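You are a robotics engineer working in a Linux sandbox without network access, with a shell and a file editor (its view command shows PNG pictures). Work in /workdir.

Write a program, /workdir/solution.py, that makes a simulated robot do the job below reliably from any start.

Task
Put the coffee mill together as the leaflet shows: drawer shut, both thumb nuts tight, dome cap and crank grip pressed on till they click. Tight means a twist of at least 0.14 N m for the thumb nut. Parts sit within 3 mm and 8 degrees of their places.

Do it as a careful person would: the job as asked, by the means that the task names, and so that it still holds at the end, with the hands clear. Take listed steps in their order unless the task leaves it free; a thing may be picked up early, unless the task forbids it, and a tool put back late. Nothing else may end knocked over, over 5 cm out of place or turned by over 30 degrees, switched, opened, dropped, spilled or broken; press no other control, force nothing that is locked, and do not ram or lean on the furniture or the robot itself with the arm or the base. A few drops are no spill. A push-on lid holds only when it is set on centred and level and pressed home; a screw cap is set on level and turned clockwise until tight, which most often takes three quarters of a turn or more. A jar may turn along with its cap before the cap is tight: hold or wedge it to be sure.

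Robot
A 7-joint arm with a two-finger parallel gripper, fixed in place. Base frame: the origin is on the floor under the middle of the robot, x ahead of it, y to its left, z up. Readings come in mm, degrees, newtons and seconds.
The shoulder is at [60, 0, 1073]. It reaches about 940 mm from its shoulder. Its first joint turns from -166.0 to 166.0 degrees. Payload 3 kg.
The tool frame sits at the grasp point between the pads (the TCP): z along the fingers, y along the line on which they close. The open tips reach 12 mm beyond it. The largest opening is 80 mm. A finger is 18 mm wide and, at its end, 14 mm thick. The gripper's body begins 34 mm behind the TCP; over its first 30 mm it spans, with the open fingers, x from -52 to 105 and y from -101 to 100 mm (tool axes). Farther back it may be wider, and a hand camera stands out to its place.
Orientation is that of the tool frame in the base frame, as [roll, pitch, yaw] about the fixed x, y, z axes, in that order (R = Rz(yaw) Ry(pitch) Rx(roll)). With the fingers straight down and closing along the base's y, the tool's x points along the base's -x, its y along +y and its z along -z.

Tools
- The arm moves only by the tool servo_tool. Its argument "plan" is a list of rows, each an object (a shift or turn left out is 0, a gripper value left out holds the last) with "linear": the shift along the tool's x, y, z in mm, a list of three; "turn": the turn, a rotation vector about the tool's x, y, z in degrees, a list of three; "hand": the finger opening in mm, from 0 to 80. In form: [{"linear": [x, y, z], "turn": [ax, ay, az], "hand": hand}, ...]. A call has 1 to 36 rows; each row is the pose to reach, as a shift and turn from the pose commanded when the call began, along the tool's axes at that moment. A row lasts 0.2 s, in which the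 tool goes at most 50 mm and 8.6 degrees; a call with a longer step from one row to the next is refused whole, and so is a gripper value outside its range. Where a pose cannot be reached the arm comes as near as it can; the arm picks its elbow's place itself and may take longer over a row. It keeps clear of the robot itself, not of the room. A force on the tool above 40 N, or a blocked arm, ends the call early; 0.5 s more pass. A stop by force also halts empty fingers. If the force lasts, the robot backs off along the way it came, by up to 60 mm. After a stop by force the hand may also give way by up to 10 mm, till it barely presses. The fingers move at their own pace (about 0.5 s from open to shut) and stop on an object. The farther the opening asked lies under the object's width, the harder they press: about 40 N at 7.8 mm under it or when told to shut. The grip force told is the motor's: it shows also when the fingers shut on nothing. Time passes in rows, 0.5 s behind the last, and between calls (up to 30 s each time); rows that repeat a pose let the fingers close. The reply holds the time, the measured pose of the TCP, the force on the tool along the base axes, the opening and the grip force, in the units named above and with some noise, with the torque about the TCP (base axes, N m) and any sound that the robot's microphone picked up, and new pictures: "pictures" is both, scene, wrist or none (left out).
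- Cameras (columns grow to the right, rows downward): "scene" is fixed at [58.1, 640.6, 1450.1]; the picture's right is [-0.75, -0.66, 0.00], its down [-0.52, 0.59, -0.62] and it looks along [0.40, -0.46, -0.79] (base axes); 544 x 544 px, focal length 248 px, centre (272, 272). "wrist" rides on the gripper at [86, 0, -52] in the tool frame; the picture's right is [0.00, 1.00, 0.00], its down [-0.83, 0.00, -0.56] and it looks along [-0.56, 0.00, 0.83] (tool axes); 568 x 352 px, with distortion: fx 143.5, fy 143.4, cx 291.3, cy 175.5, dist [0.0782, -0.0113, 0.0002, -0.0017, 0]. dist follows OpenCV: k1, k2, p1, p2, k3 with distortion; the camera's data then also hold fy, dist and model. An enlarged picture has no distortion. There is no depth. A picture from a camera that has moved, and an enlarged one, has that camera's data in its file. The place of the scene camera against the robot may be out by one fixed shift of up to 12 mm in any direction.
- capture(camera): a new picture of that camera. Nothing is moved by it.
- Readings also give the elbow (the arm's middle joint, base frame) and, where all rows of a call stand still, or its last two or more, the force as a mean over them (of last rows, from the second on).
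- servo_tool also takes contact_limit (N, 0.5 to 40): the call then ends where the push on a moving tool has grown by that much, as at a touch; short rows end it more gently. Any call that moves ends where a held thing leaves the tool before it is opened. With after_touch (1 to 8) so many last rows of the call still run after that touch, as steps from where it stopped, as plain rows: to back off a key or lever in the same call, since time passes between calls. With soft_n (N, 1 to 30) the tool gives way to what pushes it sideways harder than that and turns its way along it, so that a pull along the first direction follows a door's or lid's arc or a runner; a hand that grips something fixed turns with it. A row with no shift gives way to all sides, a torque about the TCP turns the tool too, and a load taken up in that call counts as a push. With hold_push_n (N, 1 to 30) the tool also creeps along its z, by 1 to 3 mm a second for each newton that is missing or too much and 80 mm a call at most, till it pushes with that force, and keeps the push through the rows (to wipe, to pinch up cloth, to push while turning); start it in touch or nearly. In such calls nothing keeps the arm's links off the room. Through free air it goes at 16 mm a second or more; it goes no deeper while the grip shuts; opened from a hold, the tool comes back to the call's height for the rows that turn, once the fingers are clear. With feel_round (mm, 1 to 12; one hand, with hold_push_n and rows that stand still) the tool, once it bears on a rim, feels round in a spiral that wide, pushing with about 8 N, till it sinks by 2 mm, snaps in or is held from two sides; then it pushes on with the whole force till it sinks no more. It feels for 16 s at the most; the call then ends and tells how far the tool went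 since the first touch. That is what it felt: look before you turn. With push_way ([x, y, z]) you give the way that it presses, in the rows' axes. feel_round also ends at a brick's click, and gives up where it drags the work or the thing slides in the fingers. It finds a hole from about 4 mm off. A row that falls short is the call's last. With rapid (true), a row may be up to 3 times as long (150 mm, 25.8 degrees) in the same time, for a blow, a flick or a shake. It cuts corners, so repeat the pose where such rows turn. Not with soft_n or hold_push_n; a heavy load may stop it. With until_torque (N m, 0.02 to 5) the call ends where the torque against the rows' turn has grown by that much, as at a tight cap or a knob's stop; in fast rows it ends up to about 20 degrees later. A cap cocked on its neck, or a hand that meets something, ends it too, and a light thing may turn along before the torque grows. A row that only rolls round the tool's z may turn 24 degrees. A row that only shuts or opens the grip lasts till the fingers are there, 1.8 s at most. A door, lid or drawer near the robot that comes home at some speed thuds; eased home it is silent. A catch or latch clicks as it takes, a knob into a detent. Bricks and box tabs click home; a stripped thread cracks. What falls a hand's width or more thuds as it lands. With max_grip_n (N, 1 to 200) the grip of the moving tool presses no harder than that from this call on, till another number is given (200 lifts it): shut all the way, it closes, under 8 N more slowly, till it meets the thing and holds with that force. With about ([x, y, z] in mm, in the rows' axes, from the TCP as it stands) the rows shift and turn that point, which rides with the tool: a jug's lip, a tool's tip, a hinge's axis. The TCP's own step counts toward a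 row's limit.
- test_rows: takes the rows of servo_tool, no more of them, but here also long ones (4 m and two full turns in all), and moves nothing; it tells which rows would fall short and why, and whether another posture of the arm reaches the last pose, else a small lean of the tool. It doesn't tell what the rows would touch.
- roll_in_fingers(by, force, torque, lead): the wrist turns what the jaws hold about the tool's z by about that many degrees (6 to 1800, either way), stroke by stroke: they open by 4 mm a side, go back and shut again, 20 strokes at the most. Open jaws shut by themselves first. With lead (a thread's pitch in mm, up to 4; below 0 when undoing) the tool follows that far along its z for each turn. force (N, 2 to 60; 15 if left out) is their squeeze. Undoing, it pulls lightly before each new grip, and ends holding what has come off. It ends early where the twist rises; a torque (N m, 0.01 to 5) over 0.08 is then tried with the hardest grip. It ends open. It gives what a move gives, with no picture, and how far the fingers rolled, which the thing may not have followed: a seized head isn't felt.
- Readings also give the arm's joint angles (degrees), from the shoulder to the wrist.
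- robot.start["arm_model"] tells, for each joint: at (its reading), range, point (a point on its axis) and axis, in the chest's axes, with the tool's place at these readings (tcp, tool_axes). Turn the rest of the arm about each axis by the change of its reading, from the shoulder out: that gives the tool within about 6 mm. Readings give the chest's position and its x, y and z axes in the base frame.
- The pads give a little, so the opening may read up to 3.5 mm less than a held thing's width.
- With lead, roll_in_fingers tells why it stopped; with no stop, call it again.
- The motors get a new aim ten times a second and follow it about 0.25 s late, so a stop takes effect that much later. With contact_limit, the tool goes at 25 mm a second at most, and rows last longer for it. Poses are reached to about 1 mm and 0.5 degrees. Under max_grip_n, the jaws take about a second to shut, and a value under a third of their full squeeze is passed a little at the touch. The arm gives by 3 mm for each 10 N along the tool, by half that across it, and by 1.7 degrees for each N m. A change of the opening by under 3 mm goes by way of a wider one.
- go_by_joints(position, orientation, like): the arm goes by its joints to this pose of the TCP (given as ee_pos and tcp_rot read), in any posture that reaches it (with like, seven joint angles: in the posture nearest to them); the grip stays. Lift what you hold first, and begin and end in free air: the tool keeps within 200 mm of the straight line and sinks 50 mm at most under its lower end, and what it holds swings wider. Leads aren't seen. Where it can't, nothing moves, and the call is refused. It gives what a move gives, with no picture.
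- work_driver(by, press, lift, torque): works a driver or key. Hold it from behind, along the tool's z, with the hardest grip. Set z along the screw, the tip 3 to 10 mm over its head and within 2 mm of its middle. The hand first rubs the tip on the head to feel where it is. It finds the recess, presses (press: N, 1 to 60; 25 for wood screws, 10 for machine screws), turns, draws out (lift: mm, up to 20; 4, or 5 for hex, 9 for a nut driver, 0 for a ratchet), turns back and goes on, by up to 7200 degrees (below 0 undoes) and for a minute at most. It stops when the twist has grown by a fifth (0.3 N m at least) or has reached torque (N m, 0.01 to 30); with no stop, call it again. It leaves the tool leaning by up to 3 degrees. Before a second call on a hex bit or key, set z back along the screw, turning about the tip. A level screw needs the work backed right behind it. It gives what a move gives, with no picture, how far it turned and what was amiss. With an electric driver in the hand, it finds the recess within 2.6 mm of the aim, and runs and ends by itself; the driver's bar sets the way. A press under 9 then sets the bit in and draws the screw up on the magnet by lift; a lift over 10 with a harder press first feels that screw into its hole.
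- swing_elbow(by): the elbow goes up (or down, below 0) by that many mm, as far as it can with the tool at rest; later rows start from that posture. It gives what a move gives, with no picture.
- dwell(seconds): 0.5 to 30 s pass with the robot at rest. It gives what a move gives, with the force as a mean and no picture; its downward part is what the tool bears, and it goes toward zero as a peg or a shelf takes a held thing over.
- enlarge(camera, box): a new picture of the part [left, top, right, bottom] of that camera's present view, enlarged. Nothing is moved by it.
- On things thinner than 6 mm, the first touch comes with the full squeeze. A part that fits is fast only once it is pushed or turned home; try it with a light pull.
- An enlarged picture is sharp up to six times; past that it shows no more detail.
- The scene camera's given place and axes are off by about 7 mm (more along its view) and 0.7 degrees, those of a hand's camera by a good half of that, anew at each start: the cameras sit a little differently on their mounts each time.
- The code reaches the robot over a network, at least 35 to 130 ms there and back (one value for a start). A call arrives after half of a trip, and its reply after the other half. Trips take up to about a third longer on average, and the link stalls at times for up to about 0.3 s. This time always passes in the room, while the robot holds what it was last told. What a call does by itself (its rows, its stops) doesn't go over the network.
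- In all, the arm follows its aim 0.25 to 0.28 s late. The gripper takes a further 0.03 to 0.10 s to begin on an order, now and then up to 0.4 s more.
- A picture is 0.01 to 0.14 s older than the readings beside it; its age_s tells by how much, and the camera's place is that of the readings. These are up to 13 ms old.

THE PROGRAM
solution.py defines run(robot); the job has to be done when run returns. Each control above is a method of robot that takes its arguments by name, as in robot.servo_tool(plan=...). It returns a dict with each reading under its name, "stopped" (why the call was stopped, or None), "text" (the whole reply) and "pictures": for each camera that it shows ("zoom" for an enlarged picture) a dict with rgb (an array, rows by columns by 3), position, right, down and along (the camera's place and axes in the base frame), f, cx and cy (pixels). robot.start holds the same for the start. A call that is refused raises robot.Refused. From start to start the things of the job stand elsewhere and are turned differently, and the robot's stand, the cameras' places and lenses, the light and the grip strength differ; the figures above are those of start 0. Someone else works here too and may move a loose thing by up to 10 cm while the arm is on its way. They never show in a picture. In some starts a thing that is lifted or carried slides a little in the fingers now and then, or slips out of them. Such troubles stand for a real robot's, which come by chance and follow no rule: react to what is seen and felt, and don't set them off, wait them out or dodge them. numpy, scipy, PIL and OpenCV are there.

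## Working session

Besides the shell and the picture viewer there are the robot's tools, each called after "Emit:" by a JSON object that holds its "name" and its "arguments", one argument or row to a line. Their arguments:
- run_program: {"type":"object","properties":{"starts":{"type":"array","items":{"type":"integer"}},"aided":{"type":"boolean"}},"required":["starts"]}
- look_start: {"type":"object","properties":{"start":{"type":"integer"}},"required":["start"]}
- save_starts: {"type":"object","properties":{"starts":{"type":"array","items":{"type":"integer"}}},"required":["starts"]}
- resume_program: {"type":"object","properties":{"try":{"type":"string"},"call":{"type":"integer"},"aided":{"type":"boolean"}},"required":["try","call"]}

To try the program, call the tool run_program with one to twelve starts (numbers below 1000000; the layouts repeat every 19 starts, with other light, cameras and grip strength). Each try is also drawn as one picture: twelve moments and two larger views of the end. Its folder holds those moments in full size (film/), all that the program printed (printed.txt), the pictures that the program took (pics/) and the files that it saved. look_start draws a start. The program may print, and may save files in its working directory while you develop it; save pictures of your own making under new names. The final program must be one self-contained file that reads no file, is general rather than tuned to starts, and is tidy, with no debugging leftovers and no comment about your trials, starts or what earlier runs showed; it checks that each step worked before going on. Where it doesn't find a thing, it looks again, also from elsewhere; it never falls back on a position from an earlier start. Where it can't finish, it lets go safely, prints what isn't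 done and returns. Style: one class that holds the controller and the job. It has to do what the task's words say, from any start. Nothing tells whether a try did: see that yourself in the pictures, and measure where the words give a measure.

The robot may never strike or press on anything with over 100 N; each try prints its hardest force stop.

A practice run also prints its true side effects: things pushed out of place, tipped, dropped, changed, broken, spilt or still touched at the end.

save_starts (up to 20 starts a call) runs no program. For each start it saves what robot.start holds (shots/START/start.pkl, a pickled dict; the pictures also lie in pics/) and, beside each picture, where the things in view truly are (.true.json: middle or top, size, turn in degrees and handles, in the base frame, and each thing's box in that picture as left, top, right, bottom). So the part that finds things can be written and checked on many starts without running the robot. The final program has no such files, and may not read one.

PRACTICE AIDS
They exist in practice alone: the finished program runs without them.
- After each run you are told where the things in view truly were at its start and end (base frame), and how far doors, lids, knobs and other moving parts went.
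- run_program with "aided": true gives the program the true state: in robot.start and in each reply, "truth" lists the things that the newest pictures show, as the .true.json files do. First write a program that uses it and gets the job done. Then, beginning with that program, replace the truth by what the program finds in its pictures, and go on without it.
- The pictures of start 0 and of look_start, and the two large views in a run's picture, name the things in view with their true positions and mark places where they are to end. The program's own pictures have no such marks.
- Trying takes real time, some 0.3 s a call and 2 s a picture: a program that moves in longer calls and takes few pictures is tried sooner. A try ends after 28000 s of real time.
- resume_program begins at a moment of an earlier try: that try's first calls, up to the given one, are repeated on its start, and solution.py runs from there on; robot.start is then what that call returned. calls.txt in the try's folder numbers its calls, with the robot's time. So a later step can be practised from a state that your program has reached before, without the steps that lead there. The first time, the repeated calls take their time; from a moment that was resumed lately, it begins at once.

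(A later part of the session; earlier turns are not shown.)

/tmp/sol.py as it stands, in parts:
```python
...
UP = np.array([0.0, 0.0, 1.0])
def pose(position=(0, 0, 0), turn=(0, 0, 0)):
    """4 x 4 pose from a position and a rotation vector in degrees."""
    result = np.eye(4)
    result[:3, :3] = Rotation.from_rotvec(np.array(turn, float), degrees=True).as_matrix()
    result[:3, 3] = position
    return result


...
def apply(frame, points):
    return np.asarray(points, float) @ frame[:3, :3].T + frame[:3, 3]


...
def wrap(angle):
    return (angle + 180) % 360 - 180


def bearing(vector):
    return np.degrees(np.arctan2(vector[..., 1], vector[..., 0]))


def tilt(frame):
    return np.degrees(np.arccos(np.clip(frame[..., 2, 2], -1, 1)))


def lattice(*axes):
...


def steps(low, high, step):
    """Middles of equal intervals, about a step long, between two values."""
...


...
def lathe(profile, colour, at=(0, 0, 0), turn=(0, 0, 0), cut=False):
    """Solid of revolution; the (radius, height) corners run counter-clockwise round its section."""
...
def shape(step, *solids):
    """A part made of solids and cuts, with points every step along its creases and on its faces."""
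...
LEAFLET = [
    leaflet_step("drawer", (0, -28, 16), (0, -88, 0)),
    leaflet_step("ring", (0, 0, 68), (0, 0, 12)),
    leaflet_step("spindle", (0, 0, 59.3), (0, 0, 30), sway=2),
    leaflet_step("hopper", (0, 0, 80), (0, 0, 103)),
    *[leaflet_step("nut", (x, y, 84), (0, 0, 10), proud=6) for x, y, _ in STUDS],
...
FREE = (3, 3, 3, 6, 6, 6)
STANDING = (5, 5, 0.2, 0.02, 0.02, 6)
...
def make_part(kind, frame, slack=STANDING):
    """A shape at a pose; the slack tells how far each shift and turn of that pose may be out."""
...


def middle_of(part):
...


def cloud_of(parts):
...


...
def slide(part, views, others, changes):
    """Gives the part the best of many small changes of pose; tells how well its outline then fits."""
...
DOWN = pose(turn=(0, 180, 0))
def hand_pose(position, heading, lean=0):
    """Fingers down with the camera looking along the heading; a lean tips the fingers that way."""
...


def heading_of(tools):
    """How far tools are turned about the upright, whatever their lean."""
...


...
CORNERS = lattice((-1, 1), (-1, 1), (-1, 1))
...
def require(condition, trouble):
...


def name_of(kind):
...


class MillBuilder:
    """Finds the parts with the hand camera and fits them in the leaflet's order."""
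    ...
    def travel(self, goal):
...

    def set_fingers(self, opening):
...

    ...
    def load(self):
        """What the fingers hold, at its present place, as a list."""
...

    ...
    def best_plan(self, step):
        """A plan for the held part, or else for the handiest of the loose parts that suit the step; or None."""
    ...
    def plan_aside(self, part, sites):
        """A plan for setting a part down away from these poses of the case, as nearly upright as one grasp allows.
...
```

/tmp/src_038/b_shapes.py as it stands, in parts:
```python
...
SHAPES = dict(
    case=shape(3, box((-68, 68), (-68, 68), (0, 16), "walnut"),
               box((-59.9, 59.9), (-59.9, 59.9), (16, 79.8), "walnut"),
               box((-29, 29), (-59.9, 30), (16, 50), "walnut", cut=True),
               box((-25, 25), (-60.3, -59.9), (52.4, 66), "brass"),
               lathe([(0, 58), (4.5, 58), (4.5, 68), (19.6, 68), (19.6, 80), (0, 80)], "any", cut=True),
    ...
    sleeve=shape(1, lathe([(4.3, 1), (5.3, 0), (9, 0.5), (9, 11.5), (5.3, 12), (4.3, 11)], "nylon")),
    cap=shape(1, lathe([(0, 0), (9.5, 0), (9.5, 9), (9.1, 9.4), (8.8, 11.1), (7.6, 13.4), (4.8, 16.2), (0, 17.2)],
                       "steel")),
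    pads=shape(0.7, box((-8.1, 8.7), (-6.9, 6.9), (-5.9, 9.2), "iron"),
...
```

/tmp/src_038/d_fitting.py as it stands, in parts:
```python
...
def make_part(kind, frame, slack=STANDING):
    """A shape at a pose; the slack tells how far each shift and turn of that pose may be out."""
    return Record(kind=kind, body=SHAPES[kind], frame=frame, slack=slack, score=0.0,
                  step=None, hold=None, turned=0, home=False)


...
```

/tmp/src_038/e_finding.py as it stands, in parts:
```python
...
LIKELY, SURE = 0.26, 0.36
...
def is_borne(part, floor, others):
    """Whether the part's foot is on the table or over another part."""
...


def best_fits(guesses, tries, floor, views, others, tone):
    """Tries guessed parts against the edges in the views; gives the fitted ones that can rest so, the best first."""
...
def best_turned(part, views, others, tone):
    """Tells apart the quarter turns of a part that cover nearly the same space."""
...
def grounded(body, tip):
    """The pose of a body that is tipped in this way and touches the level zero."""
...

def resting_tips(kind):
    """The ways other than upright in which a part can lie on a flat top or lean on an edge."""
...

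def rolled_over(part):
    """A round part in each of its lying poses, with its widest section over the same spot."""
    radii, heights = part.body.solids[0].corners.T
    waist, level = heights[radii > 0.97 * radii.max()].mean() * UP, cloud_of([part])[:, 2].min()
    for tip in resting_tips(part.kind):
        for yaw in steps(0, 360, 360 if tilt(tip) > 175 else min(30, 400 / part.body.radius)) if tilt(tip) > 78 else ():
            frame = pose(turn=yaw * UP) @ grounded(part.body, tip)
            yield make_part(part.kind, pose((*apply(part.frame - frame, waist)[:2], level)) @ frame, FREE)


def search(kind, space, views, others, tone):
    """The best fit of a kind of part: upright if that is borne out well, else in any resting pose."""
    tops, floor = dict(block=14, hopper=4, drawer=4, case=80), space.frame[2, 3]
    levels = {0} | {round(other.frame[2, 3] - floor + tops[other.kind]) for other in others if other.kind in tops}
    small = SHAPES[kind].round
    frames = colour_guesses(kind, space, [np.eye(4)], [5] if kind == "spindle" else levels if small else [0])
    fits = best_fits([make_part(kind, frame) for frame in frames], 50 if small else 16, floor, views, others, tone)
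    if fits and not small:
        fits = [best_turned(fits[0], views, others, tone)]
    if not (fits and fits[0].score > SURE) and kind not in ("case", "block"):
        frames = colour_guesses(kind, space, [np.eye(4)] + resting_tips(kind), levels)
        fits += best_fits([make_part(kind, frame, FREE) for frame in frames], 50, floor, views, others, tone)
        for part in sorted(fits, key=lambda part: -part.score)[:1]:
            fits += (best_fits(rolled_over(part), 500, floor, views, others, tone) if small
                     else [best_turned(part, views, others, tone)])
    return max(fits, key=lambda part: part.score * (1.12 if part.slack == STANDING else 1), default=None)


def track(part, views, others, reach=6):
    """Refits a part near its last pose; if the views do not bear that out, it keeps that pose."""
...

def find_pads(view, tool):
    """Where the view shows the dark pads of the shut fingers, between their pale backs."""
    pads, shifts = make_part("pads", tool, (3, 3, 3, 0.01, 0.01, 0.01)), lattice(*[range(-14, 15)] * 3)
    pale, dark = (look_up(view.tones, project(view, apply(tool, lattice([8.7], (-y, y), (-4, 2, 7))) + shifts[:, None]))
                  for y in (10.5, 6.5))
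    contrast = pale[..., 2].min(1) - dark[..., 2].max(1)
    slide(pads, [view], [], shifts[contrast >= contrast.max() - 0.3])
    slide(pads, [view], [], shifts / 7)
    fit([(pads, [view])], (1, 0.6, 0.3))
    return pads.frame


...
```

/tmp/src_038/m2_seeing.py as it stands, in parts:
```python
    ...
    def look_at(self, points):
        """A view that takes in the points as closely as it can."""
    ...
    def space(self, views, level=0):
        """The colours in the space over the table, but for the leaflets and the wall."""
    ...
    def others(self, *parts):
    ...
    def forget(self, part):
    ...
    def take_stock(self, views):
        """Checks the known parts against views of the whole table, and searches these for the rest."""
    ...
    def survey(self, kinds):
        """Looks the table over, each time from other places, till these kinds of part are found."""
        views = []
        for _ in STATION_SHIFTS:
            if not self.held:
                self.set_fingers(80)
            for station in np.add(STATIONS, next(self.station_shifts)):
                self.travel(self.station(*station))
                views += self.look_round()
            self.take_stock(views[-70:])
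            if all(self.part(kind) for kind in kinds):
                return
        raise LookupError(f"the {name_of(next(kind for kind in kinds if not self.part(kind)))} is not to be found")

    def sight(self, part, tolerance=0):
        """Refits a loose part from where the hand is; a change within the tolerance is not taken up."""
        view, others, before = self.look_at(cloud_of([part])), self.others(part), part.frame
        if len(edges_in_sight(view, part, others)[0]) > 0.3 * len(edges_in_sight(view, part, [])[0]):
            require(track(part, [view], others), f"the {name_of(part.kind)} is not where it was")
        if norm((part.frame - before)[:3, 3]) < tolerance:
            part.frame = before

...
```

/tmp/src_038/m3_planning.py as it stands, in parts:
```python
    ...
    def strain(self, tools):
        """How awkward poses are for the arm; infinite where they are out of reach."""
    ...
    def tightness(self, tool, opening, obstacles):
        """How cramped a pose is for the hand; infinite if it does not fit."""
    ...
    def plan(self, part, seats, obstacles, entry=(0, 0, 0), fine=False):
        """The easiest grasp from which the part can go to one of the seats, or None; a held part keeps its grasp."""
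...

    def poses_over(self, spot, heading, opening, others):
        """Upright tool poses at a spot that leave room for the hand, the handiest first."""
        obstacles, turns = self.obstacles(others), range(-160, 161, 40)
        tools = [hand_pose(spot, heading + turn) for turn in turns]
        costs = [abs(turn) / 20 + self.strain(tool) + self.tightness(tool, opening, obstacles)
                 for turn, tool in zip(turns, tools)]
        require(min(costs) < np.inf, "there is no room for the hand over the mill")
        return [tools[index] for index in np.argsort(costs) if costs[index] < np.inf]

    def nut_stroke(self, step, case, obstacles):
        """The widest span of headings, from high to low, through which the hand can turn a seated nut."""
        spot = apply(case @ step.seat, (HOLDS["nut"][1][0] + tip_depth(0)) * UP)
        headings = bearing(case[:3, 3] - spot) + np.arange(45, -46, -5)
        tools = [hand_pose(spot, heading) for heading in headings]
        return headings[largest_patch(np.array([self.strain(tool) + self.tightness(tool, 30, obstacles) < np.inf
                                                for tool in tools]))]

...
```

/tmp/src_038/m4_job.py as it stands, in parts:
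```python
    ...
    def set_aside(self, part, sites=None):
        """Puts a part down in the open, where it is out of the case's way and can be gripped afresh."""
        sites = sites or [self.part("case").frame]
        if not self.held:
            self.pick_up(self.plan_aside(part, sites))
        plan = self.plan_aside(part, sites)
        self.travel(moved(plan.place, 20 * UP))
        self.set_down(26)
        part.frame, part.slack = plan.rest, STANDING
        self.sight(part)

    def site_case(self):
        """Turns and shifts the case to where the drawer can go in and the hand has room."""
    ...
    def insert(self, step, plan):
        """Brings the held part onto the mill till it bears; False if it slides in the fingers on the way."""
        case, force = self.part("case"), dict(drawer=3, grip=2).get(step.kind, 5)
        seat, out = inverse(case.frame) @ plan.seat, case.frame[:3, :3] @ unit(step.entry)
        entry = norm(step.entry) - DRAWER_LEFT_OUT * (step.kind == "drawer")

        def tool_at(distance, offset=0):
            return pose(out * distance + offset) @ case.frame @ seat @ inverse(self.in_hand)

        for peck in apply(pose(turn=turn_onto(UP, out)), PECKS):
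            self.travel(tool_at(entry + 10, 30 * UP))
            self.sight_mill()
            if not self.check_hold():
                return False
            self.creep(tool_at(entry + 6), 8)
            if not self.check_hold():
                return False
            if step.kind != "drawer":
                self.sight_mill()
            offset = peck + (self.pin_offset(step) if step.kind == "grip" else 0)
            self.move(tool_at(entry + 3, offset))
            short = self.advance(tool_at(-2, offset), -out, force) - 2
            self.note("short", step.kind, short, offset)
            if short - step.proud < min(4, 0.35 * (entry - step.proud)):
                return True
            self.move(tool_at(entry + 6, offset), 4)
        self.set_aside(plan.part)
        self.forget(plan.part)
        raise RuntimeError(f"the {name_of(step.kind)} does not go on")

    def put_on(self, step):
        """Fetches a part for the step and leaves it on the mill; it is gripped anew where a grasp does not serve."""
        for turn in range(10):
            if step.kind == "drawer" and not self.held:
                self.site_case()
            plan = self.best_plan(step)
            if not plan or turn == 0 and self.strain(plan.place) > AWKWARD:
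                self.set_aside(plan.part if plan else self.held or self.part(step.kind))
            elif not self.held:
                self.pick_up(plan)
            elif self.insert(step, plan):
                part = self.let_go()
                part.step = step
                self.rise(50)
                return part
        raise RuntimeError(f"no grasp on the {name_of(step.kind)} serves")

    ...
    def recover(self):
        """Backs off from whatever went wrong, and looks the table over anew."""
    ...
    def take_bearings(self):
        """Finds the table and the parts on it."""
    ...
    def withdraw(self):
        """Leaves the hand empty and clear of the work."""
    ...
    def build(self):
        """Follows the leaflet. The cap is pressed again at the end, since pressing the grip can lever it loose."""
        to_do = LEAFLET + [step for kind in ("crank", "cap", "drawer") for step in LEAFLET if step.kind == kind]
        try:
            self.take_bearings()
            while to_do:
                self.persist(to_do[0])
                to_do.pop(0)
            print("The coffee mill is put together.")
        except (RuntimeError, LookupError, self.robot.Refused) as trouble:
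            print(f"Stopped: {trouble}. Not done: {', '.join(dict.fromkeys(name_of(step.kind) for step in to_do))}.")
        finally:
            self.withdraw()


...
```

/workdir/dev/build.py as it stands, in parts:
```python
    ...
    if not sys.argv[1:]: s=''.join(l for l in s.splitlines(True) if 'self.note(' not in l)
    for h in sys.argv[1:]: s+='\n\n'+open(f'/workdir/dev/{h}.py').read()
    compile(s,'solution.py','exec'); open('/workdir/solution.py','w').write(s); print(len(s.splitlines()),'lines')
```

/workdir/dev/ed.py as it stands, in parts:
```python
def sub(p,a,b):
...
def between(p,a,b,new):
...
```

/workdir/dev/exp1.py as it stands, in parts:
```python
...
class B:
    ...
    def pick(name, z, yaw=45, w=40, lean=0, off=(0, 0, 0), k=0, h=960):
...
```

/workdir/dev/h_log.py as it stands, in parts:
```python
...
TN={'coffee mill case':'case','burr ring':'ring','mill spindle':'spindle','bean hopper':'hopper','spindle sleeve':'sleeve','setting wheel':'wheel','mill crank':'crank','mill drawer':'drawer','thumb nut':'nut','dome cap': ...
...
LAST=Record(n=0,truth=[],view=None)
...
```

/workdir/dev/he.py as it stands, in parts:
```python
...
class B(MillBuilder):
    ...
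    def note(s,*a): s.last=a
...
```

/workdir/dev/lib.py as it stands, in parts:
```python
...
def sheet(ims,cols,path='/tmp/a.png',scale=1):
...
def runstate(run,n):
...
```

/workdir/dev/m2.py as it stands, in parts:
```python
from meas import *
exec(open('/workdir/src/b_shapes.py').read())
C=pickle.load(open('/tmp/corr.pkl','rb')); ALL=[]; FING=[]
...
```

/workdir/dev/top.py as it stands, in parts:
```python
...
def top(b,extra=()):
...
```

```bash
cd /workdir && export OMP_NUM_THREADS=1 OPENBLAS_NUM_THREADS=1; cat > /tmp/e.py <<'E'
import sys; sys.path.insert(0,'/workdir/dev')
from ed import *
sub('src/b_shapes.py','''    cap=shape(1, lathe([(0, 0), (9.5, 0), (9.5, 9), (9.1, 9.4), (8.8, 11.1), (7.6, 13.4), (4.8, 16.2), (0, 17.2)],
                       "steel")),''','''    cap=shape(1, lathe([(0, 8.4), (4.3, 8.4), (4.3, 0.9), (5.2, 0), (9.5, 0), (9.5, 9), (9.1, 9.4), (8.8, 11.1),
                        (7.6, 13.4), (4.8, 16.2), (0, 17.2)], "steel")),''')
between('src/e_finding.py','def rolled_over','def search','''def levels_over(floor, parts):
    """The heights over the table at which a small part can come to rest."""
    tops = dict(block=14, hopper=4, drawer=4, case=80)
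    return {0} | {round(part.frame[2, 3] - floor + tops[part.kind]) for part in parts if part.kind in tops}


def rolled_over(part, level, slack):
    """A round part standing and in each of its lying poses, with its widest section over the same spot."""
    radii, heights = part.body.solids[0].corners.T
    waist = heights[radii > 0.97 * radii.max()].mean() * UP
    for tip in [np.eye(4)] + [tip for tip in resting_tips(part.kind) if tilt(tip) > 78]:
        for yaw in steps(0, 360, min(30, 400 / part.body.radius) if 5 < tilt(tip) < 175 else 360):
            frame = pose(turn=yaw * UP) @ grounded(part.body, tip)
            yield make_part(part.kind, pose((*apply(part.frame - frame, waist)[:2], level)) @ frame, slack)


def likeliest(fits):
    """The best of several fits, if there is any; one that rests squarely on a flat top counts for more."""
    return max(fits, key=lambda part: part.score * (1.12 if part.slack == STANDING else 1), default=None)


''')
sub('src/e_finding.py','''    tops, floor = dict(block=14, hopper=4, drawer=4, case=80), space.frame[2, 3]
    levels = {0} | {round(other.frame[2, 3] - floor + tops[other.kind]) for other in others if other.kind in tops}
    small = SHAPES[kind].round
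''','''    floor, small = space.frame[2, 3], SHAPES[kind].round
    levels = levels_over(floor, others)
''')
sub('src/e_finding.py','''            fits += (best_fits(rolled_over(part), 500, floor, views, others, tone) if small
                     else [best_turned(part, views, others, tone)])
    return max(fits, key=lambda part: part.score * (1.12 if part.slack == STANDING else 1), default=None)
''','''            if small:
                rolled = rolled_over(part, cloud_of([part])[:, 2].min(), FREE)
                fits += best_fits(rolled, 500, floor, views, others, tone)
            else:
                fits.append(best_turned(part, views, others, tone))
    return likeliest(fits)
''')
sub('src/e_finding.py','''def find_pads(''','''def settle(part, floor, views, others):
    """The resting pose of a round part that close views of its surroundings bear out best."""
    span, foot = np.arange(-18, 18.1, 1.2), cloud_of([part])[:, 2].min() - floor
    guesses = [guess for level in levels_over(floor, others) if abs(level - foot) < 12
               for guess in rolled_over(part, floor + level, STANDING) if is_borne(guess, floor, others)]
    guesses = sorted(guesses, key=lambda guess: -slide(guess, views, others, lattice(span, span)))[:10]
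    guesses.append(make_part(part.kind, part.frame, part.slack))
    for guess, reach in product(guesses, (4, 2)):
        track(guess, views, others, reach)
    return likeliest(guesses)


def find_pads(''')
sub('src/m2_seeing.py','''            self.take_stock(views[-70:])
''','''            known = self.others()
            self.take_stock(views[-70:])
            for part in self.others(*known):
                if part.body.round:
                    with suppress(RuntimeError):
                        self.examine(part)
''')
sub('src/m2_seeing.py','''    def sight(self, part, tolerance=0):''','''    def examine(self, part):
        """Looks closely at a round part from several sides to tell how it lies; forgets it if it is not there."""
        spot, views = np.r_[middle_of(part)[:2], cloud_of([part])[:, 2].max() + 30], []
        for tool in self.poses_over(spot, heading_of(self.aim), self.reading["opening"], self.others(), 100)[:5]:
            self.travel(tool)
            views.append(self.look_at((cloud_of([part]) + 16 * CORNERS[:, None] * (1, 1, 0)).reshape(-1, 3)))
        seen = settle(part, self.table.frame[2, 3], views, self.others(part))
        self.note("examine", part.kind, seen.score, middle_of(seen) - middle_of(part), tilt(part.frame), tilt(seen.frame))
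        part.frame, part.slack = seen.frame, seen.slack
        if seen.score < LIKELY:
            self.forget(part)
            raise RuntimeError(f"the {name_of(part.kind)} is not where it was")

    def sight(self, part, tolerance=0):''')
between('src/m3_planning.py','    def poses_over','    def nut_stroke','''    def poses_over(self, spot, heading, opening, others, leeway=0):
        """Upright tool poses at a spot, or within the leeway over it, with room for the hand; the handiest first."""
        obstacles, turns = self.obstacles(others), range(-160, 161, 40)
        for rise in range(0, leeway + 1, 25):
            tools = [hand_pose(spot + rise * UP, heading + turn) for turn in turns]
            costs = [abs(turn) / 20 + self.strain(tool) + self.tightness(tool, opening, obstacles)
                     for turn, tool in zip(turns, tools)]
            if np.isfinite(costs).sum() > 2:
                break
        require(min(costs) < np.inf, "there is no room for the hand")
        return [tools[index] for index in np.argsort(costs) if costs[index] < np.inf]

''')
sub('src/m4_job.py','''        part.frame, part.slack = plan.rest, STANDING
        self.sight(part)
''','''        part.frame, part.slack = plan.rest, STANDING
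        (self.examine if part.body.round else self.sight)(part)
''')
sub('src/m4_job.py','if short - step.proud < min(4','if abs(short - step.proud) < min(4')
E
python3 /tmp/e.py; python3 dev/build.py && python3 dev/tidy.py
```

```text
1895 lines
unused def __init__
unused globals {'_'}
undefined set()
unused attrs set()
classes ['MillBuilder']
```

```bash
cd /workdir && export OMP_NUM_THREADS=1 OPENBLAS_NUM_THREADS=1; cat > /tmp/e.py <<'E'
import sys; sys.path.insert(0,'/workdir/dev')
from ed import *
sub('src/m2_seeing.py','''                if part.body.round:
                    with suppress(RuntimeError):
                        self.examine(part)
''','''                part.doubtful = True
''')
sub('src/d_fitting.py','step=None, hold=None, turned=0, home=False)','doubtful=tilt(frame) > 45, step=None, hold=None, turned=0, home=False)')
sub('src/m2_seeing.py','''        spot, views = np.r_[middle_of(part)[:2], cloud_of([part])[:, 2].max() + 30], []
''','''        spot, views, part.doubtful = np.r_[middle_of(part)[:2], cloud_of([part])[:, 2].max() + 30], [], False
        self.set_fingers(80)
''')
sub('src/m2_seeing.py','self.reading["opening"], self.others(), 100)','80, self.parts, 100)')
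sub('src/m4_job.py','''        (self.examine if part.body.round else self.sight)(part)
''','''        if part.body.round and tilt(plan.seat) > 5:
            self.examine(part)
        else:
            self.sight(part)
''')
sub('src/m4_job.py','''                self.site_case()
            plan = self.best_plan(step)
''','''                self.site_case()
            for part in self.others():
                if part.kind == step.kind and part.body.round and part.doubtful and not self.held:
                    self.examine(part)
            plan = self.best_plan(step)
''')
sub('src/m4_job.py','''            print(f"Stopped: {trouble}. Not done: {', '.join(dict.fromkeys(name_of(step.kind) for step in to_do))}.")
''','''            left = [step for step in LEAFLET if not any(part.step is step and part.home for part in self.parts)]
            print(f"Stopped: {trouble}. Not done: {', '.join(name_of(step.kind) for step in left) or 'the checks'}.")
''')
E
python3 /tmp/e.py; python3 dev/build.py && python3 dev/tidy.py; cat > dev/h_ex.py <<'E'
_run=run
def run(robot):
    k=int(abs(robot.start['ee_pos'][0])*10); g=globals(); st=g['settle']
    kinds=[('cap','nut'),('cap','grip'),('cap','sleeve'),('cap','nut'),('cap','spindle')][k%5]
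    def settle(part,floor,views,others):
        pickle.dump(dict(n=LAST.n,kind=part.kind,frame=part.frame,slack=part.slack,floor=floor,truth=LAST.truth,others=[(o.kind,o.frame) for o in others],
            views=[{**{k:x for k,x in vars(v).items() if k!='tones'},'rgb':cv2.imencode('.png',v.rgb)[1],'cover':[(o.kind,o.frame) for o in v.cover]} for v in views]),open(f'ex_{LAST.n}.pkl','wb'))
        r=st(part,floor,views,others); t=[x for x in LAST.truth if TN.get(x['name'])==part.kind and 'centre' in x]
        if t: t=min(t,key=lambda x:norm(middle_of(r)-x['centre'])); note('EXTRUE',LAST.n,part.kind,len(views),t['centre']-middle_of(r),'tilt',t['tilt'],float(tilt(r.frame)))
        return r
    g['settle']=settle
    def build(b):
        b.take_bearings(); note('TIP',kinds)
        for kind in kinds:
            p=b.part(kind); gr=g['grounded']; ex=MillBuilder.examine; MillBuilder.examine=lambda *a:None
            try:
                g['grounded']=lambda body,tip: gr(body,tip@pose(turn=(0,dict(spindle=12,grip=35,nut=45,cap=70,sleeve=70)[kind],0)))
                b.set_aside(p)
            except RuntimeError as e: note('TIPPED',kind,repr(e))
            g['grounded']=gr; MillBuilder.examine=ex
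            if not b.held: b.forget(p)
        b.recover()
        for kind in kinds:
            for turn in range(6):
                try:
                    if not b.part(kind): b.survey([kind])
                    for p in b.others():
                        if p.kind==kind and p.doubtful and not b.held: b.examine(p)
                    p=b.held or max((p for p in b.parts if p.kind==kind),key=lambda p:tilt(p.frame))
                    if not b.held and (tilt(p.frame)<10 or kind=='spindle'): note('UPRIGHT',kind,turn); break
                    b.set_aside(p)
                except RuntimeError as e: note('TROUBLE',b.robot.n,kind,repr(e),' < '.join(f.name for f in traceback.extract_tb(e.__traceback__)[:0:-1])); b.recover()
                except LookupError as e: note('TROUBLE',repr(e)); break
        b.withdraw()
    MillBuilder.build=build
    _run(robot)
E
python3 dev/build.py h_log h_ex
```

```text
1901 lines
unused def __init__
unused globals {'_'}
undefined set()
unused attrs set()
classes ['MillBuilder']
1996 lines
```

Emit:
{"name": "run_program", "arguments": {
  "starts": [411,414,401,404,405,409],
  "aided": true
}}

```text
start 411: the program ran to its end; ended at 496 s after 336 calls; force stops 0; side effects: none; picture: runs/039_start411/film.png
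truly, at the start (base frame, mm): coffee mill case middle [548.0, 345.0, 787.0], turned 130.0 degrees; burr ring middle [221.0, 370.0, 750.0], turned 81.0 degrees; mill spindle middle [441.0, 472.0, 807.0], turned -57.0 degrees; bean hopper middle [667.0, 225.0, 769.0], turned -123.0 degrees; mill crank middle [559.0, 151.0, 750.0], turned -76.0 degrees; mill drawer middle [403.0, 243.0, 758.0], turned 140.0 degrees; thumb nut middle [357.0, 337.0, 749.0], turned -133.0 degrees; thumb nut middle [580.0, 47.0, 749.0], turned -36.0 degrees; dome cap middle [307.0, 419.0, 748.0], turned -60.0 degrees
truly, at the end (base frame, mm): coffee mill case middle [548.0, 345.0, 787.0], turned 130.0 degrees; burr ring middle [221.0, 370.0, 750.0], turned 81.0 degrees; mill spindle middle [441.0, 472.0, 807.0], turned -57.0 degrees; bean hopper middle [667.0, 225.0, 769.0], turned -123.0 degrees; spindle sleeve middle [352.0, 665.0, 746.0], turned -141.0 degrees; setting wheel middle [250.0, 640.0, 744.0], turned -115.0 degrees; mill crank middle [559.0, 151.0, 750.0], turned -76.0 degrees; mill drawer middle [403.0, 243.0, 758.0], turned 140.0 degrees; thumb nut middle [357.0, 337.0, 749.0], turned -133.0 degrees; thumb nut middle [465.0, 152.0, 749.0], turned -10.0 degrees; dome cap middle [227.0, 478.0, 748.0], turned 97.0 degrees; crank grip middle [413.0, 679.0, 759.0], turned 69.0 degrees; leaflet middle [702.0, 402.0, 888.0], turned -44.0 degrees; parts block middle [386.0, 502.0, 747.0], turned -57.0 degrees
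truly, parts that move: light switch rocker turns from -7 (shut) to 7 (open) degrees: 7 at the start, 7 to 7 on the way, 7 at the end

start 414: the program ran to its end; ended at 533 s after 347 calls; force stops 0; side effects: none; picture: runs/039_start414/film.png
truly, at the start (base frame, mm): coffee mill case middle [529.0, 263.0, 787.0], turned 56.0 degrees; burr ring middle [578.0, 386.0, 750.0], turned -159.0 degrees; mill spindle middle [473.0, 487.0, 807.0], turned -58.0 degrees; bean hopper middle [687.0, 59.0, 769.0], turned -36.0 degrees; spindle sleeve middle [500.0, 533.0, 746.0], turned -24.0 degrees; setting wheel middle [332.0, 435.0, 744.0], turned 28.0 degrees; mill crank middle [381.0, 214.0, 750.0], turned -92.0 degrees; mill drawer middle [312.0, 319.0, 758.0], turned -39.0 degrees; thumb nut middle [568.0, 98.0, 749.0], turned -122.0 degrees; thumb nut middle [572.0, 4.0, 749.0], turned -138.0 degrees; dome cap middle [354.0, 536.0, 762.0], turned -45.0 degrees; crank grip middle [212.0, 370.0, 759.0], turned -46.0 degrees
truly, at the end (base frame, mm): coffee mill case middle [529.0, 263.0, 787.0], turned 56.0 degrees; burr ring middle [578.0, 386.0, 750.0], turned -159.0 degrees; mill spindle middle [473.0, 487.0, 807.0], turned -58.0 degrees; bean hopper middle [687.0, 59.0, 769.0], turned -36.0 degrees; spindle sleeve middle [500.0, 533.0, 746.0], turned -24.0 degrees; setting wheel middle [332.0, 435.0, 744.0], turned 28.0 degrees; mill crank middle [381.0, 214.0, 750.0], turned -92.0 degrees; mill drawer middle [312.0, 319.0, 758.0], turned -39.0 degrees; thumb nut middle [568.0, 98.0, 749.0], turned -122.0 degrees; thumb nut middle [572.0, 4.0, 749.0], turned -138.0 degrees; dome cap middle [233.0, 467.0, 748.0], turned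 36.0 degrees; crank grip middle [212.0, 370.0, 759.0], turned -46.0 degrees; parts block middle [418.0, 518.0, 747.0], turned -58.0 degrees; rack post middle [223.0, 696.0, 813.0], turned -45.0 degrees; leaflet middle [776.0, 336.0, 888.0], turned -46.0 degrees; cup peg middle [180.0, 654.0, 787.0], turned -45.0 degrees
truly, parts that move: light switch rocker turns from -7 (shut) to 7 (open) degrees: 7 at the start, 7 to 7 on the way, 7 at the end

start 401: the program ran to its end; ended at 938 s after 576 calls; force stops 0; side effects: none; picture: runs/039_start401/film.png
truly, at the start (base frame, mm): coffee mill case middle [616.0, 277.0, 787.0], turned -45.0 degrees; burr ring middle [336.0, 501.0, 750.0], turned 106.0 degrees; mill spindle middle [529.0, 399.0, 807.0], turned -47.0 degrees; bean hopper middle [669.0, 9.0, 769.0], turned -2.0 degrees; spindle sleeve middle [377.0, 318.0, 746.0], turned -50.0 degrees; setting wheel middle [312.0, 412.0, 744.0], turned -175.0 degrees; mill crank middle [477.0, 218.0, 750.0], turned 134.0 degrees; mill drawer middle [288.0, 301.0, 758.0], turned -160.0 degrees; thumb nut middle [538.0, 79.0, 749.0], turned 131.0 degrees; thumb nut middle [505.0, 134.0, 749.0], turned -139.0 degrees; dome cap middle [380.0, 238.0, 748.0], turned 36.0 degrees; crank grip middle [404.0, 162.0, 759.0], turned 102.0 degrees
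truly, at the end (base frame, mm): coffee mill case middle [616.0, 277.0, 787.0], turned -45.0 degrees; burr ring middle [336.0, 501.0, 750.0], turned 106.0 degrees; mill spindle middle [529.0, 399.0, 807.0], turned -47.0 degrees; bean hopper middle [669.0, 9.0, 769.0], turned -2.0 degrees; spindle sleeve middle [377.0, 318.0, 746.0], turned -50.0 degrees; setting wheel middle [312.0, 412.0, 744.0], turned -175.0 degrees; mill crank middle [477.0, 218.0, 750.0], turned 134.0 degrees; mill drawer middle [288.0, 301.0, 758.0], turned -160.0 degrees; thumb nut middle [727.0, 150.0, 749.0], turned 72.0 degrees; thumb nut middle [505.0, 134.0, 749.0], turned -139.0 degrees; dome cap middle [385.0, 611.0, 749.0], turned 46.0 degrees; crank grip middle [404.0, 162.0, 759.0], turned 102.0 degrees; leaflet middle [817.0, 296.0, 888.0], turned -44.0 degrees; parts block middle [469.0, 419.0, 747.0], turned -47.0 degrees; light switch rocker middle [944.0, 237.0, 1193.0], turned to 7.0 degrees (shut -7.0, open 7.0)
truly, parts that move: light switch rocker turns from -7 (shut) to 7 (open) degrees: 7 at the start, 7 to 7 on the way, 7 at the end

start 404: the program ran to its end; ended at 551 s after 394 calls; force stops 0; side effects: none; picture: runs/039_start404/film.png
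truly, at the start (base frame, mm): coffee mill case middle [612.0, 333.0, 787.0], turned 39.0 degrees; burr ring middle [493.0, 260.0, 750.0], turned 168.0 degrees; mill spindle middle [471.0, 517.0, 807.0], turned -34.0 degrees; bean hopper middle [715.0, 175.0, 769.0], turned -131.0 degrees; spindle sleeve middle [553.0, 613.0, 746.0], turned 103.0 degrees; setting wheel middle [239.0, 464.0, 744.0], turned -105.0 degrees; mill crank middle [544.0, 160.0, 750.0], turned 152.0 degrees; mill drawer middle [316.0, 316.0, 758.0], turned -4.0 degrees; thumb nut middle [500.0, 410.0, 749.0], turned -163.0 degrees; thumb nut middle [402.0, 275.0, 749.0], turned 104.0 degrees; dome cap middle [222.0, 522.0, 748.0], turned -101.0 degrees; crank grip middle [195.0, 427.0, 759.0], turned 180.0 degrees
truly, at the end (base frame, mm): coffee mill case middle [612.0, 333.0, 787.0], turned 39.0 degrees; burr ring middle [493.0, 260.0, 750.0], turned 168.0 degrees; mill spindle middle [471.0, 517.0, 807.0], turned -34.0 degrees; bean hopper middle [715.0, 175.0, 769.0], turned -131.0 degrees; spindle sleeve middle [553.0, 613.0, 746.0], turned 103.0 degrees; setting wheel middle [239.0, 464.0, 744.0], turned -105.0 degrees; mill crank middle [544.0, 160.0, 750.0], turned 152.0 degrees; mill drawer middle [316.0, 316.0, 758.0], turned -4.0 degrees; thumb nut middle [500.0, 410.0, 749.0], turned -163.0 degrees; thumb nut middle [407.0, 310.0, 749.0], turned 79.0 degrees; dome cap middle [243.0, 522.0, 748.0], turned 134.0 degrees; crank grip middle [195.0, 427.0, 759.0], turned 180.0 degrees; parts block middle [408.0, 524.0, 747.0], turned -34.0 degrees; leaflet middle [769.0, 399.0, 888.0], turned -46.0 degrees; spoon pot middle [99.0, 587.0, 782.0], turned -45.0 degrees

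start 405: the program ran to its end; ended at 532 s after 335 calls; force stops 0; side effects: none; picture: runs/039_start405/film.png
truly, at the start (base frame, mm): coffee mill case middle [657.0, 332.0, 787.0], turned 144.0 degrees; burr ring middle [366.0, 522.0, 750.0], turned -99.0 degrees; mill spindle middle [648.0, 515.0, 807.0], turned -37.0 degrees; bean hopper middle [852.0, 121.0, 769.0], turned 96.0 degrees; spindle sleeve middle [411.0, 411.0, 746.0], turned -164.0 degrees; setting wheel middle [617.0, 655.0, 744.0], turned 100.0 degrees; mill crank middle [659.0, 145.0, 750.0], turned -92.0 degrees; mill drawer middle [460.0, 310.0, 758.0], turned 39.0 degrees; thumb nut middle [577.0, 230.0, 749.0], turned 67.0 degrees; dome cap middle [507.0, 557.0, 762.0], turned 68.0 degrees; crank grip middle [470.0, 698.0, 759.0], turned 42.0 degrees; spoon pot middle [205.0, 552.0, 782.0], turned -45.0 degrees; cup peg middle [244.0, 647.0, 787.0], turned -45.0 degrees
truly, at the end (base frame, mm): coffee mill case middle [657.0, 332.0, 787.0], turned 144.0 degrees; burr ring middle [366.0, 522.0, 750.0], turned -99.0 degrees; bean hopper middle [852.0, 121.0, 769.0], turned 96.0 degrees; spindle sleeve middle [411.0, 411.0, 746.0], turned -164.0 degrees; mill crank middle [659.0, 145.0, 750.0], turned -92.0 degrees; mill drawer middle [460.0, 310.0, 758.0], turned 39.0 degrees; thumb nut middle [535.0, 140.0, 749.0], turned 66.0 degrees; crank grip middle [470.0, 698.0, 759.0], turned 42.0 degrees; leaflet middle [878.0, 346.0, 888.0], turned -42.0 degrees; parts block middle [586.0, 524.0, 747.0], turned -37.0 degrees
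truly, parts that move: light switch rocker turns from -7 (shut) to 7 (open) degrees: 7 at the start, 7 to 7 on the way, 7 at the end

start 409: the program ran to its end; ended at 709 s after 480 calls; force stops 0; side effects: none; picture: runs/039_start409/film.png
truly, at the start (base frame, mm): coffee mill case middle [566.0, 304.0, 787.0], turned -45.0 degrees; burr ring middle [466.0, 361.0, 757.0], turned -149.0 degrees; mill spindle middle [474.0, 438.0, 807.0], turned -45.0 degrees; bean hopper middle [694.0, 184.0, 769.0], turned 29.0 degrees; spindle sleeve middle [370.0, 572.0, 746.0], turned 162.0 degrees; setting wheel middle [420.0, 157.0, 744.0], turned -54.0 degrees; mill crank middle [549.0, 108.0, 750.0], turned 14.0 degrees; mill drawer middle [245.0, 532.0, 758.0], turned -20.0 degrees; thumb nut middle [328.0, 397.0, 749.0], turned -177.0 degrees; thumb nut middle [598.0, 35.0, 749.0], turned -76.0 degrees; dome cap middle [210.0, 323.0, 748.0], turned -85.0 degrees; crank grip middle [288.0, 333.0, 759.0], turned 14.0 degrees
truly, at the end (base frame, mm): coffee mill case middle [566.0, 304.0, 787.0], turned -45.0 degrees; burr ring middle [466.0, 361.0, 757.0], turned -149.0 degrees; mill spindle middle [474.0, 438.0, 807.0], turned -45.0 degrees; spindle sleeve middle [370.0, 572.0, 746.0], turned 162.0 degrees; setting wheel middle [420.0, 157.0, 744.0], turned -54.0 degrees; mill drawer middle [245.0, 532.0, 758.0], turned -20.0 degrees; thumb nut middle [328.0, 397.0, 749.0], turned -177.0 degrees; dome cap middle [224.0, 392.0, 748.0], turned -180.0 degrees; crank grip middle [351.0, 295.0, 759.0], turned 0.0 degrees; parts block middle [414.0, 456.0, 747.0], turned -45.0 degrees; spoon pot middle [99.0, 516.0, 782.0], turned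 -45.0 degrees; leaflet middle [746.0, 359.0, 888.0], turned -46.0 degrees; cup peg middle [138.0, 612.0, 787.0], turned -45.0 degrees; cup peg middle [180.0, 654.0, 787.0], turned -45.0 degrees; rack post middle [223.0, 697.0, 813.0], turned -45.0 degrees; post knob middle [54.0, 576.0, 751.0], turned -45.0 degrees
truly, parts that move: light switch rocker turns from -7 (shut) to 7 (open) degrees: 7 at the start, 7 to 7 on the way, 7 at the end
```

```bash
cd /workdir; for s in 411 414 401 404 405 409; do echo == $s; grep -E "^(TIP|EXTRUE|examine|UPRIGHT|TROUBLE|Trace)" runs/039_start$s/log.txt | sed -E 's/ +/ /g' | awk '/^EXTRUE/{printf "%s | ",$0; next} {print}' | cut -c1-150; done
```

```text
== 411
TIP ('cap', 'nut')
examine cap 0.62 [1.03 0.8 0.97] 0.00 90.00
examine cap 0.71 [-0.62 -0.16 0.45] 0.00 0.00
UPRIGHT cap 1
examine nut 0.68 [ 0.33 -0.56 0.52] 89.24 90.00
examine nut 0.67 [-0.44 -0.51 0.36] 90.00 90.00
examine nut 0.76 [-0.05 -2.17 0.1 ] 0.00 0.00
UPRIGHT nut 2
== 414
TIP ('cap', 'sleeve')
TIPPED sleeve RuntimeError('the hand cannot get at the sleeve')
examine cap 0.01 [-9.65 -2.29 0.51] 178.31 0.00
TROUBLE <function Robot.__getattr__.<locals>.call at 0x7f2278cc28e0> cap RuntimeError('the dome cap is not where it was') examine
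examine cap 0.70 [-0.12 0.16 0.23] 177.74 180.00
examine cap 0.66 [2.04 5.23 0.43] 90.00 90.00
examine cap 0.62 [0.27 1.1 0.38] 0.00 0.00
UPRIGHT cap 3
examine sleeve 0.78 [ 0.26 -0.18 0.18] 0.00 0.00
UPRIGHT sleeve 0
== 401
TIP ('cap', 'nut')
examine cap 0.63 [-0.04 -0.17 0.35] 144.23 143.74
TROUBLE <function Robot.__getattr__.<locals>.call at 0x7ff61c1d9260> cap RuntimeError('the dome cap is not where it was') require < sight < grip < pic
examine cap 0.63 [-0.23 0.36 0.64] 145.52 142.60
examine cap 0.55 [0.11 0.12 0.07] 90.00 90.00
examine cap 0.51 [ 0.96 -3.84 -0.05] 90.00 90.00
examine cap 0.61 [ 0.1 -0.87 -0.62] 90.00 110.00
examine cap 0.53 [-0.65 1.94 0.07] 90.00 90.00
examine cap 0.59 [ 0.54 -0.03 -0. ] 90.00 90.00
examine nut 0.62 [-0.31 0.13 -0.43] 91.09 90.00
examine nut 0.63 [ 0.14 -0.57 0.19] 90.00 90.00
examine nut 0.69 [ 0.35 -0.08 0.18] 0.00 0.00
UPRIGHT nut 2
== 404
TIP ('cap', 'nut')
examine cap 0.57 [1.03 0.74 2.5 ] 162.82 143.80
TROUBLE <function Robot.__getattr__.<locals>.call at 0x7ff40c548860> cap RuntimeError('the dome cap left the fingers') lose_hold < act < follow < move
examine cap 0.65 [0.63 0.13 0.29] 0.00 0.00
UPRIGHT cap 1
examine nut 0.61 [ 0.38 0.3 -0.52] 90.58 90.00
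examine nut 0.66 [-0. 0.85 0.95] 90.00 90.00
examine nut 0.75 [-0.67 -1.84 0.31] 0.00 0.00
UPRIGHT nut 2
== 405
TIP ('cap', 'nut')
TIPPED nut RuntimeError('the thumb nut is not where it was')
examine cap 0.68 [ 0.11 -0.46 -0.51] 179.60 180.00
examine cap 0.52 [-4.71 -7.09 0.03] 90.00 90.00
examine cap 0.57 [ 0.68 0.02 -0.14] 90.00 90.00
examine cap 0.66 [-0.61 0.94 -0.02] 90.00 90.00
examine cap 0.64 [-1.08 -0.29 0.54] 0.00 0.00
UPRIGHT cap 4
examine nut 0.78 [0.22 0.09 0.39] 0.00 0.00
UPRIGHT nut 0
== 409
TIP ('cap', 'grip')
examine cap 0.69 [-0.08 -0.19 -0.28] 179.65 180.00
examine cap 0.04 [-17.5 16.59 0. ] 90.00 90.00
TROUBLE <function Robot.__getattr__.<locals>.call at 0x7f05dce21760> cap RuntimeError('the dome cap is not where it was') examine < set_aside
examine cap 0.59 [ 0.29 0.38 -0.29] 92.70 90.00
examine cap 0.55 [-0.27 2.11 0.4 ] 90.00 90.00
examine cap 0.59 [-1.16 -0.19 0.33] 0.00 0.00
UPRIGHT cap 3
examine grip 0.73 [-0.06 0.05 0.19] 79.61 80.00
UPRIGHT grip 1
```

```bash
cd /workdir && export OMP_NUM_THREADS=1 OPENBLAS_NUM_THREADS=1; ls runs/039_start401 | tr '\n' ' '; cat > /tmp/t.py <<'E'
import sys,re; sys.path.insert(0,'/workdir/dev')
from top import *
r='039_start401'
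ns=sorted(int(re.findall(r'state_(\d+)',f)[0]) for f in glob.glob(f'/workdir/runs/{r}/state_*')); b=runstate(r,ns[-1]); ex=[]
for n in sorted(int(re.findall(r'ex_(\d+)',f)[0]) for f in glob.glob(f'/workdir/runs/{r}/ex_*')):
    d=pickle.load(open(f'/workdir/runs/{r}/ex_{n}.pkl','rb'))
    if d['kind']=='cap':
        p=b.part('cap'); p.frame=d['frame']; ex.append(make_part('cap',p.frame)); t0=time.time()
        pl=b.plan_aside(p,[b.part('case').frame]); rad=bearing(middle_of(p)-b.shoulder)
        print(n,middle_of(p),'axis rel',wrap(bearing(p.frame[:3,2])-rad).round(),tilt(p.frame).round(),'->',pl.seat[:3,3].round(),tilt(pl.seat).round(),wrap(bearing(pl.seat[:3,2])-bearing(pl.seat[:3,3]-b.shoulder)).round(),round(time.time()-t0))
sheet([top(b,ex)],1)
E
python3 /tmp/t.py
```

```text
calls.txt ex_0.pkl film film.png log.txt pics printed.txt solution.py Traceback (most recent call last):
  File "/tmp/t.py", line 4, in <module>
    ns=sorted(int(re.findall(r'state_(\d+)',f)[0]) for f in glob.glob(f'/workdir/runs/{r}/state_*')); b=runstate(r,ns[-1]); ex=[]
                                                                                                                   ~~^^^^
IndexError: list index out of range
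```

View /tmp/a.png

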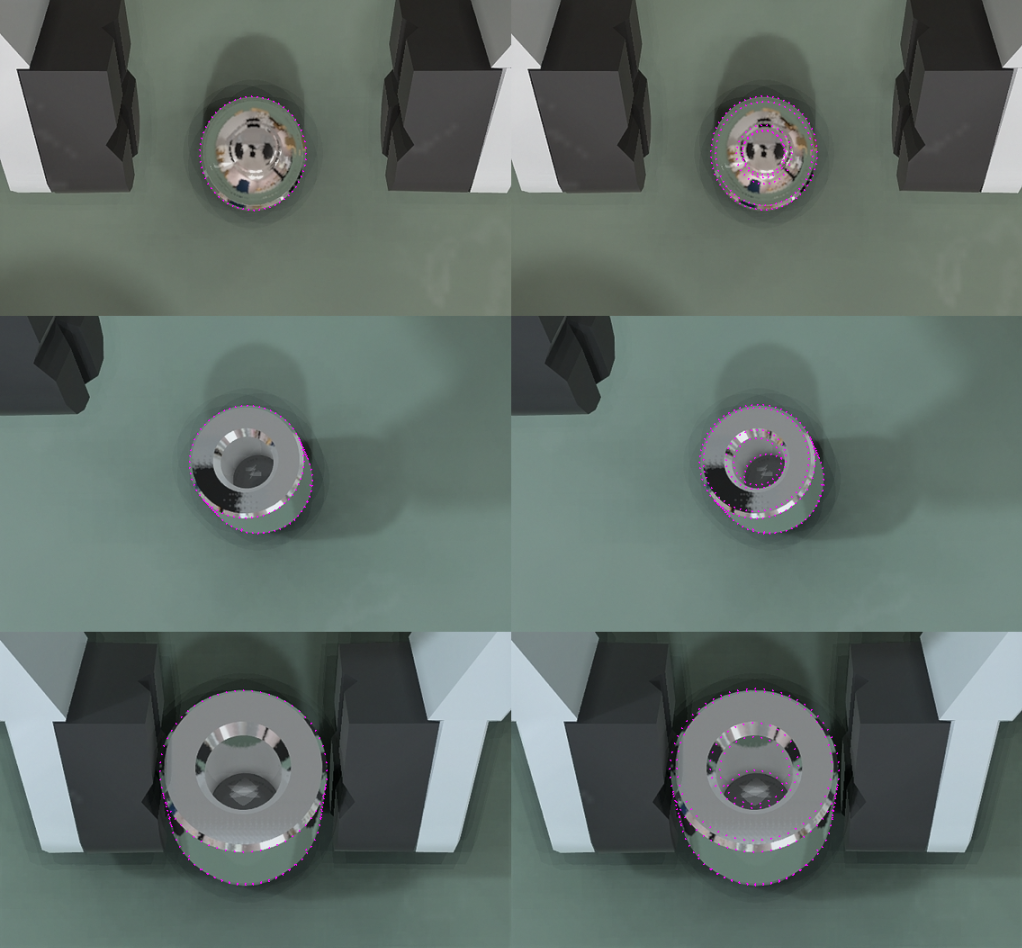

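```bash
cd /workdir && export OMP_NUM_THREADS=1 OPENBLAS_NUM_THREADS=1; ls -d runs/03[4578]_* | awk -F start '$2%19==2'; cat > /tmp/t.py <<'E'
import sys,re; sys.path.insert(0,'/workdir/dev')
from top import *
r='034_start2'
ns=sorted(int(re.findall(r'state_(\d+)',f)[0]) for f in glob.glob(f'/workdir/runs/{r}/state_*')); b=runstate(r,ns[0]); ex=[]
p=b.part('cap')
for yaw in range(0,360,30):
    p.frame=pose((385,611,b.table.frame[2,3]),yaw*UP)@grounded(p.body,pose(turn=(0,90,0))); t0=time.time()
    pl=b.plan_aside(p,[b.part('case').frame]); rad=bearing(middle_of(p)-b.shoulder); ex.append(make_part('cap',pl.seat))
    print('axis rel',wrap(bearing(p.frame[:3,2])-rad).round(),'->',pl.seat[:3,3].round(),tilt(pl.seat).round(),wrap(bearing(pl.seat[:3,2])-bearing(pl.seat[:3,3]-b.shoulder)).round(),'leans',tilt(pl.pick@DOWN).round(),tilt(pl.place@DOWN).round(),round(pl.cost),round(time.time()-t0))
sheet([top(b,ex)],1)
E
python3 /tmp/t.py
```

```text
runs/034_start2Traceback (most recent call last):
  File "/tmp/t.py", line 8, in <module>
    pl=b.plan_aside(p,[b.part('case').frame]); rad=bearing(middle_of(p)-b.shoulder); ex.append(make_part('cap',pl.seat))
  File "/tmp/sol.py", line 1471, in plan_aside
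    raise RuntimeError(f"the hand cannot get at the {name_of(part.kind)}")
RuntimeError: the hand cannot get at the cap
```

View /tmp/a.png

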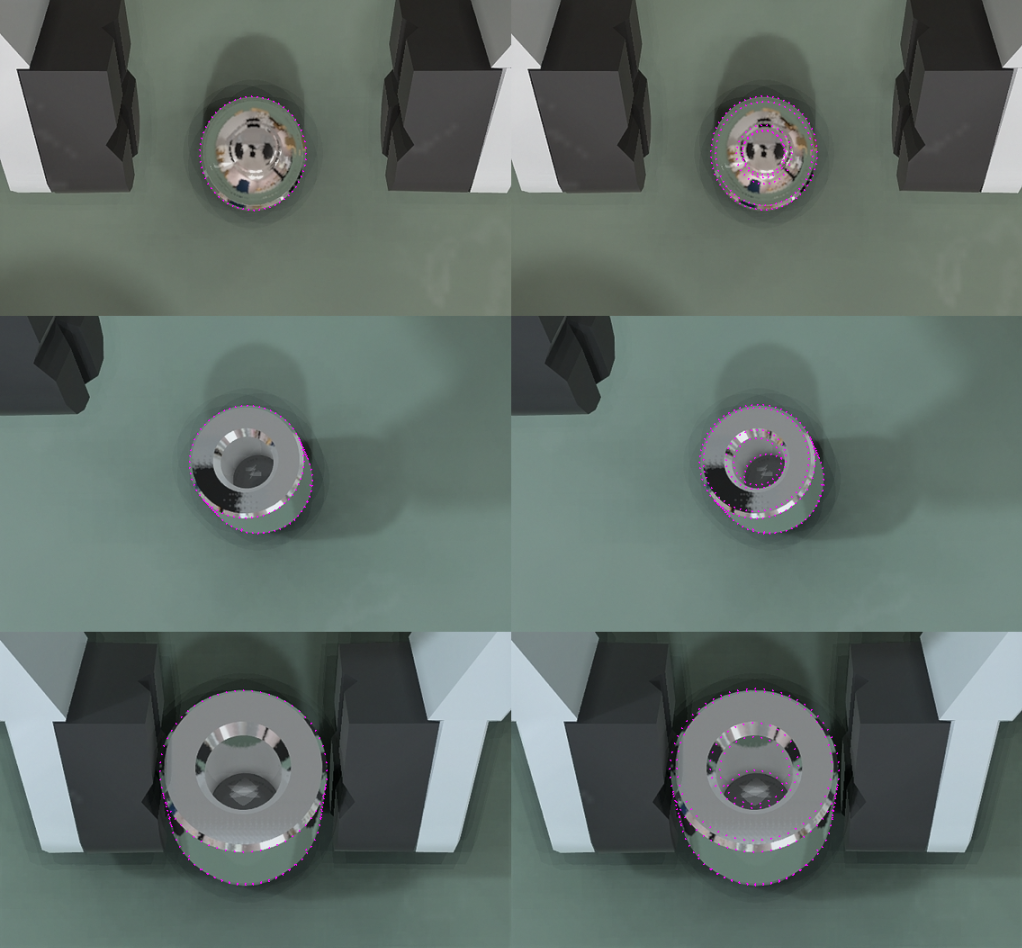

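```bash
cd /workdir && export OMP_NUM_THREADS=1 OPENBLAS_NUM_THREADS=1; cat > /tmp/t.py <<'E'
import sys,re; sys.path.insert(0,'/workdir/dev')
from top import *
r='034_start2'
ns=sorted(int(re.findall(r'state_(\d+)',f)[0]) for f in glob.glob(f'/workdir/runs/{r}/state_*')); b=runstate(r,ns[0]); ex=[]
p=b.part('cap')
for yaw in range(0,360,30):
    p.frame=pose((385,611,b.table.frame[2,3]),yaw*UP)@grounded(p.body,pose(turn=(0,90,0))); t0=time.time(); rad=bearing(middle_of(p)-b.shoulder)
    print('axis rel',wrap(bearing(p.frame[:3,2])-rad).round(),end=' ')
    try: pl=b.plan_aside(p,[b.part('case').frame]); ex.append(make_part('cap',pl.seat))
    except RuntimeError: print('none'); continue
    print('->',pl.seat[:3,3].round(),tilt(pl.seat).round(),wrap(bearing(pl.seat[:3,2])-bearing(pl.seat[:3,3]-b.shoulder)).round(),'leans',tilt(pl.pick@DOWN).round(),tilt(pl.place@DOWN).round(),round(pl.cost),round(time.time()-t0))
sheet([top(b,ex)],1)
E
python3 /tmp/t.py
```

```text
axis rel -61.0 none
axis rel -32.0 none
axis rel -2.0 none
axis rel 28.0 none
axis rel 57.0 none
axis rel 87.0 none
axis rel 117.0 none
axis rel 148.0 none
axis rel 178.0 -> [379. 597. 744.] 24.0 75.0 leans 19.0 48.0 21 2
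axis rel -152.0 -> [379. 597. 744.] 24.0 75.0 leans 18.0 48.0 14 2
axis rel -121.0 -> [392. 611. 744.] 24.0 75.0 leans 18.0 48.0 14 2
axis rel -91.0 -> [420. 610. 742.] 12.0 15.0 leans 48.0 30.0 26 2
```

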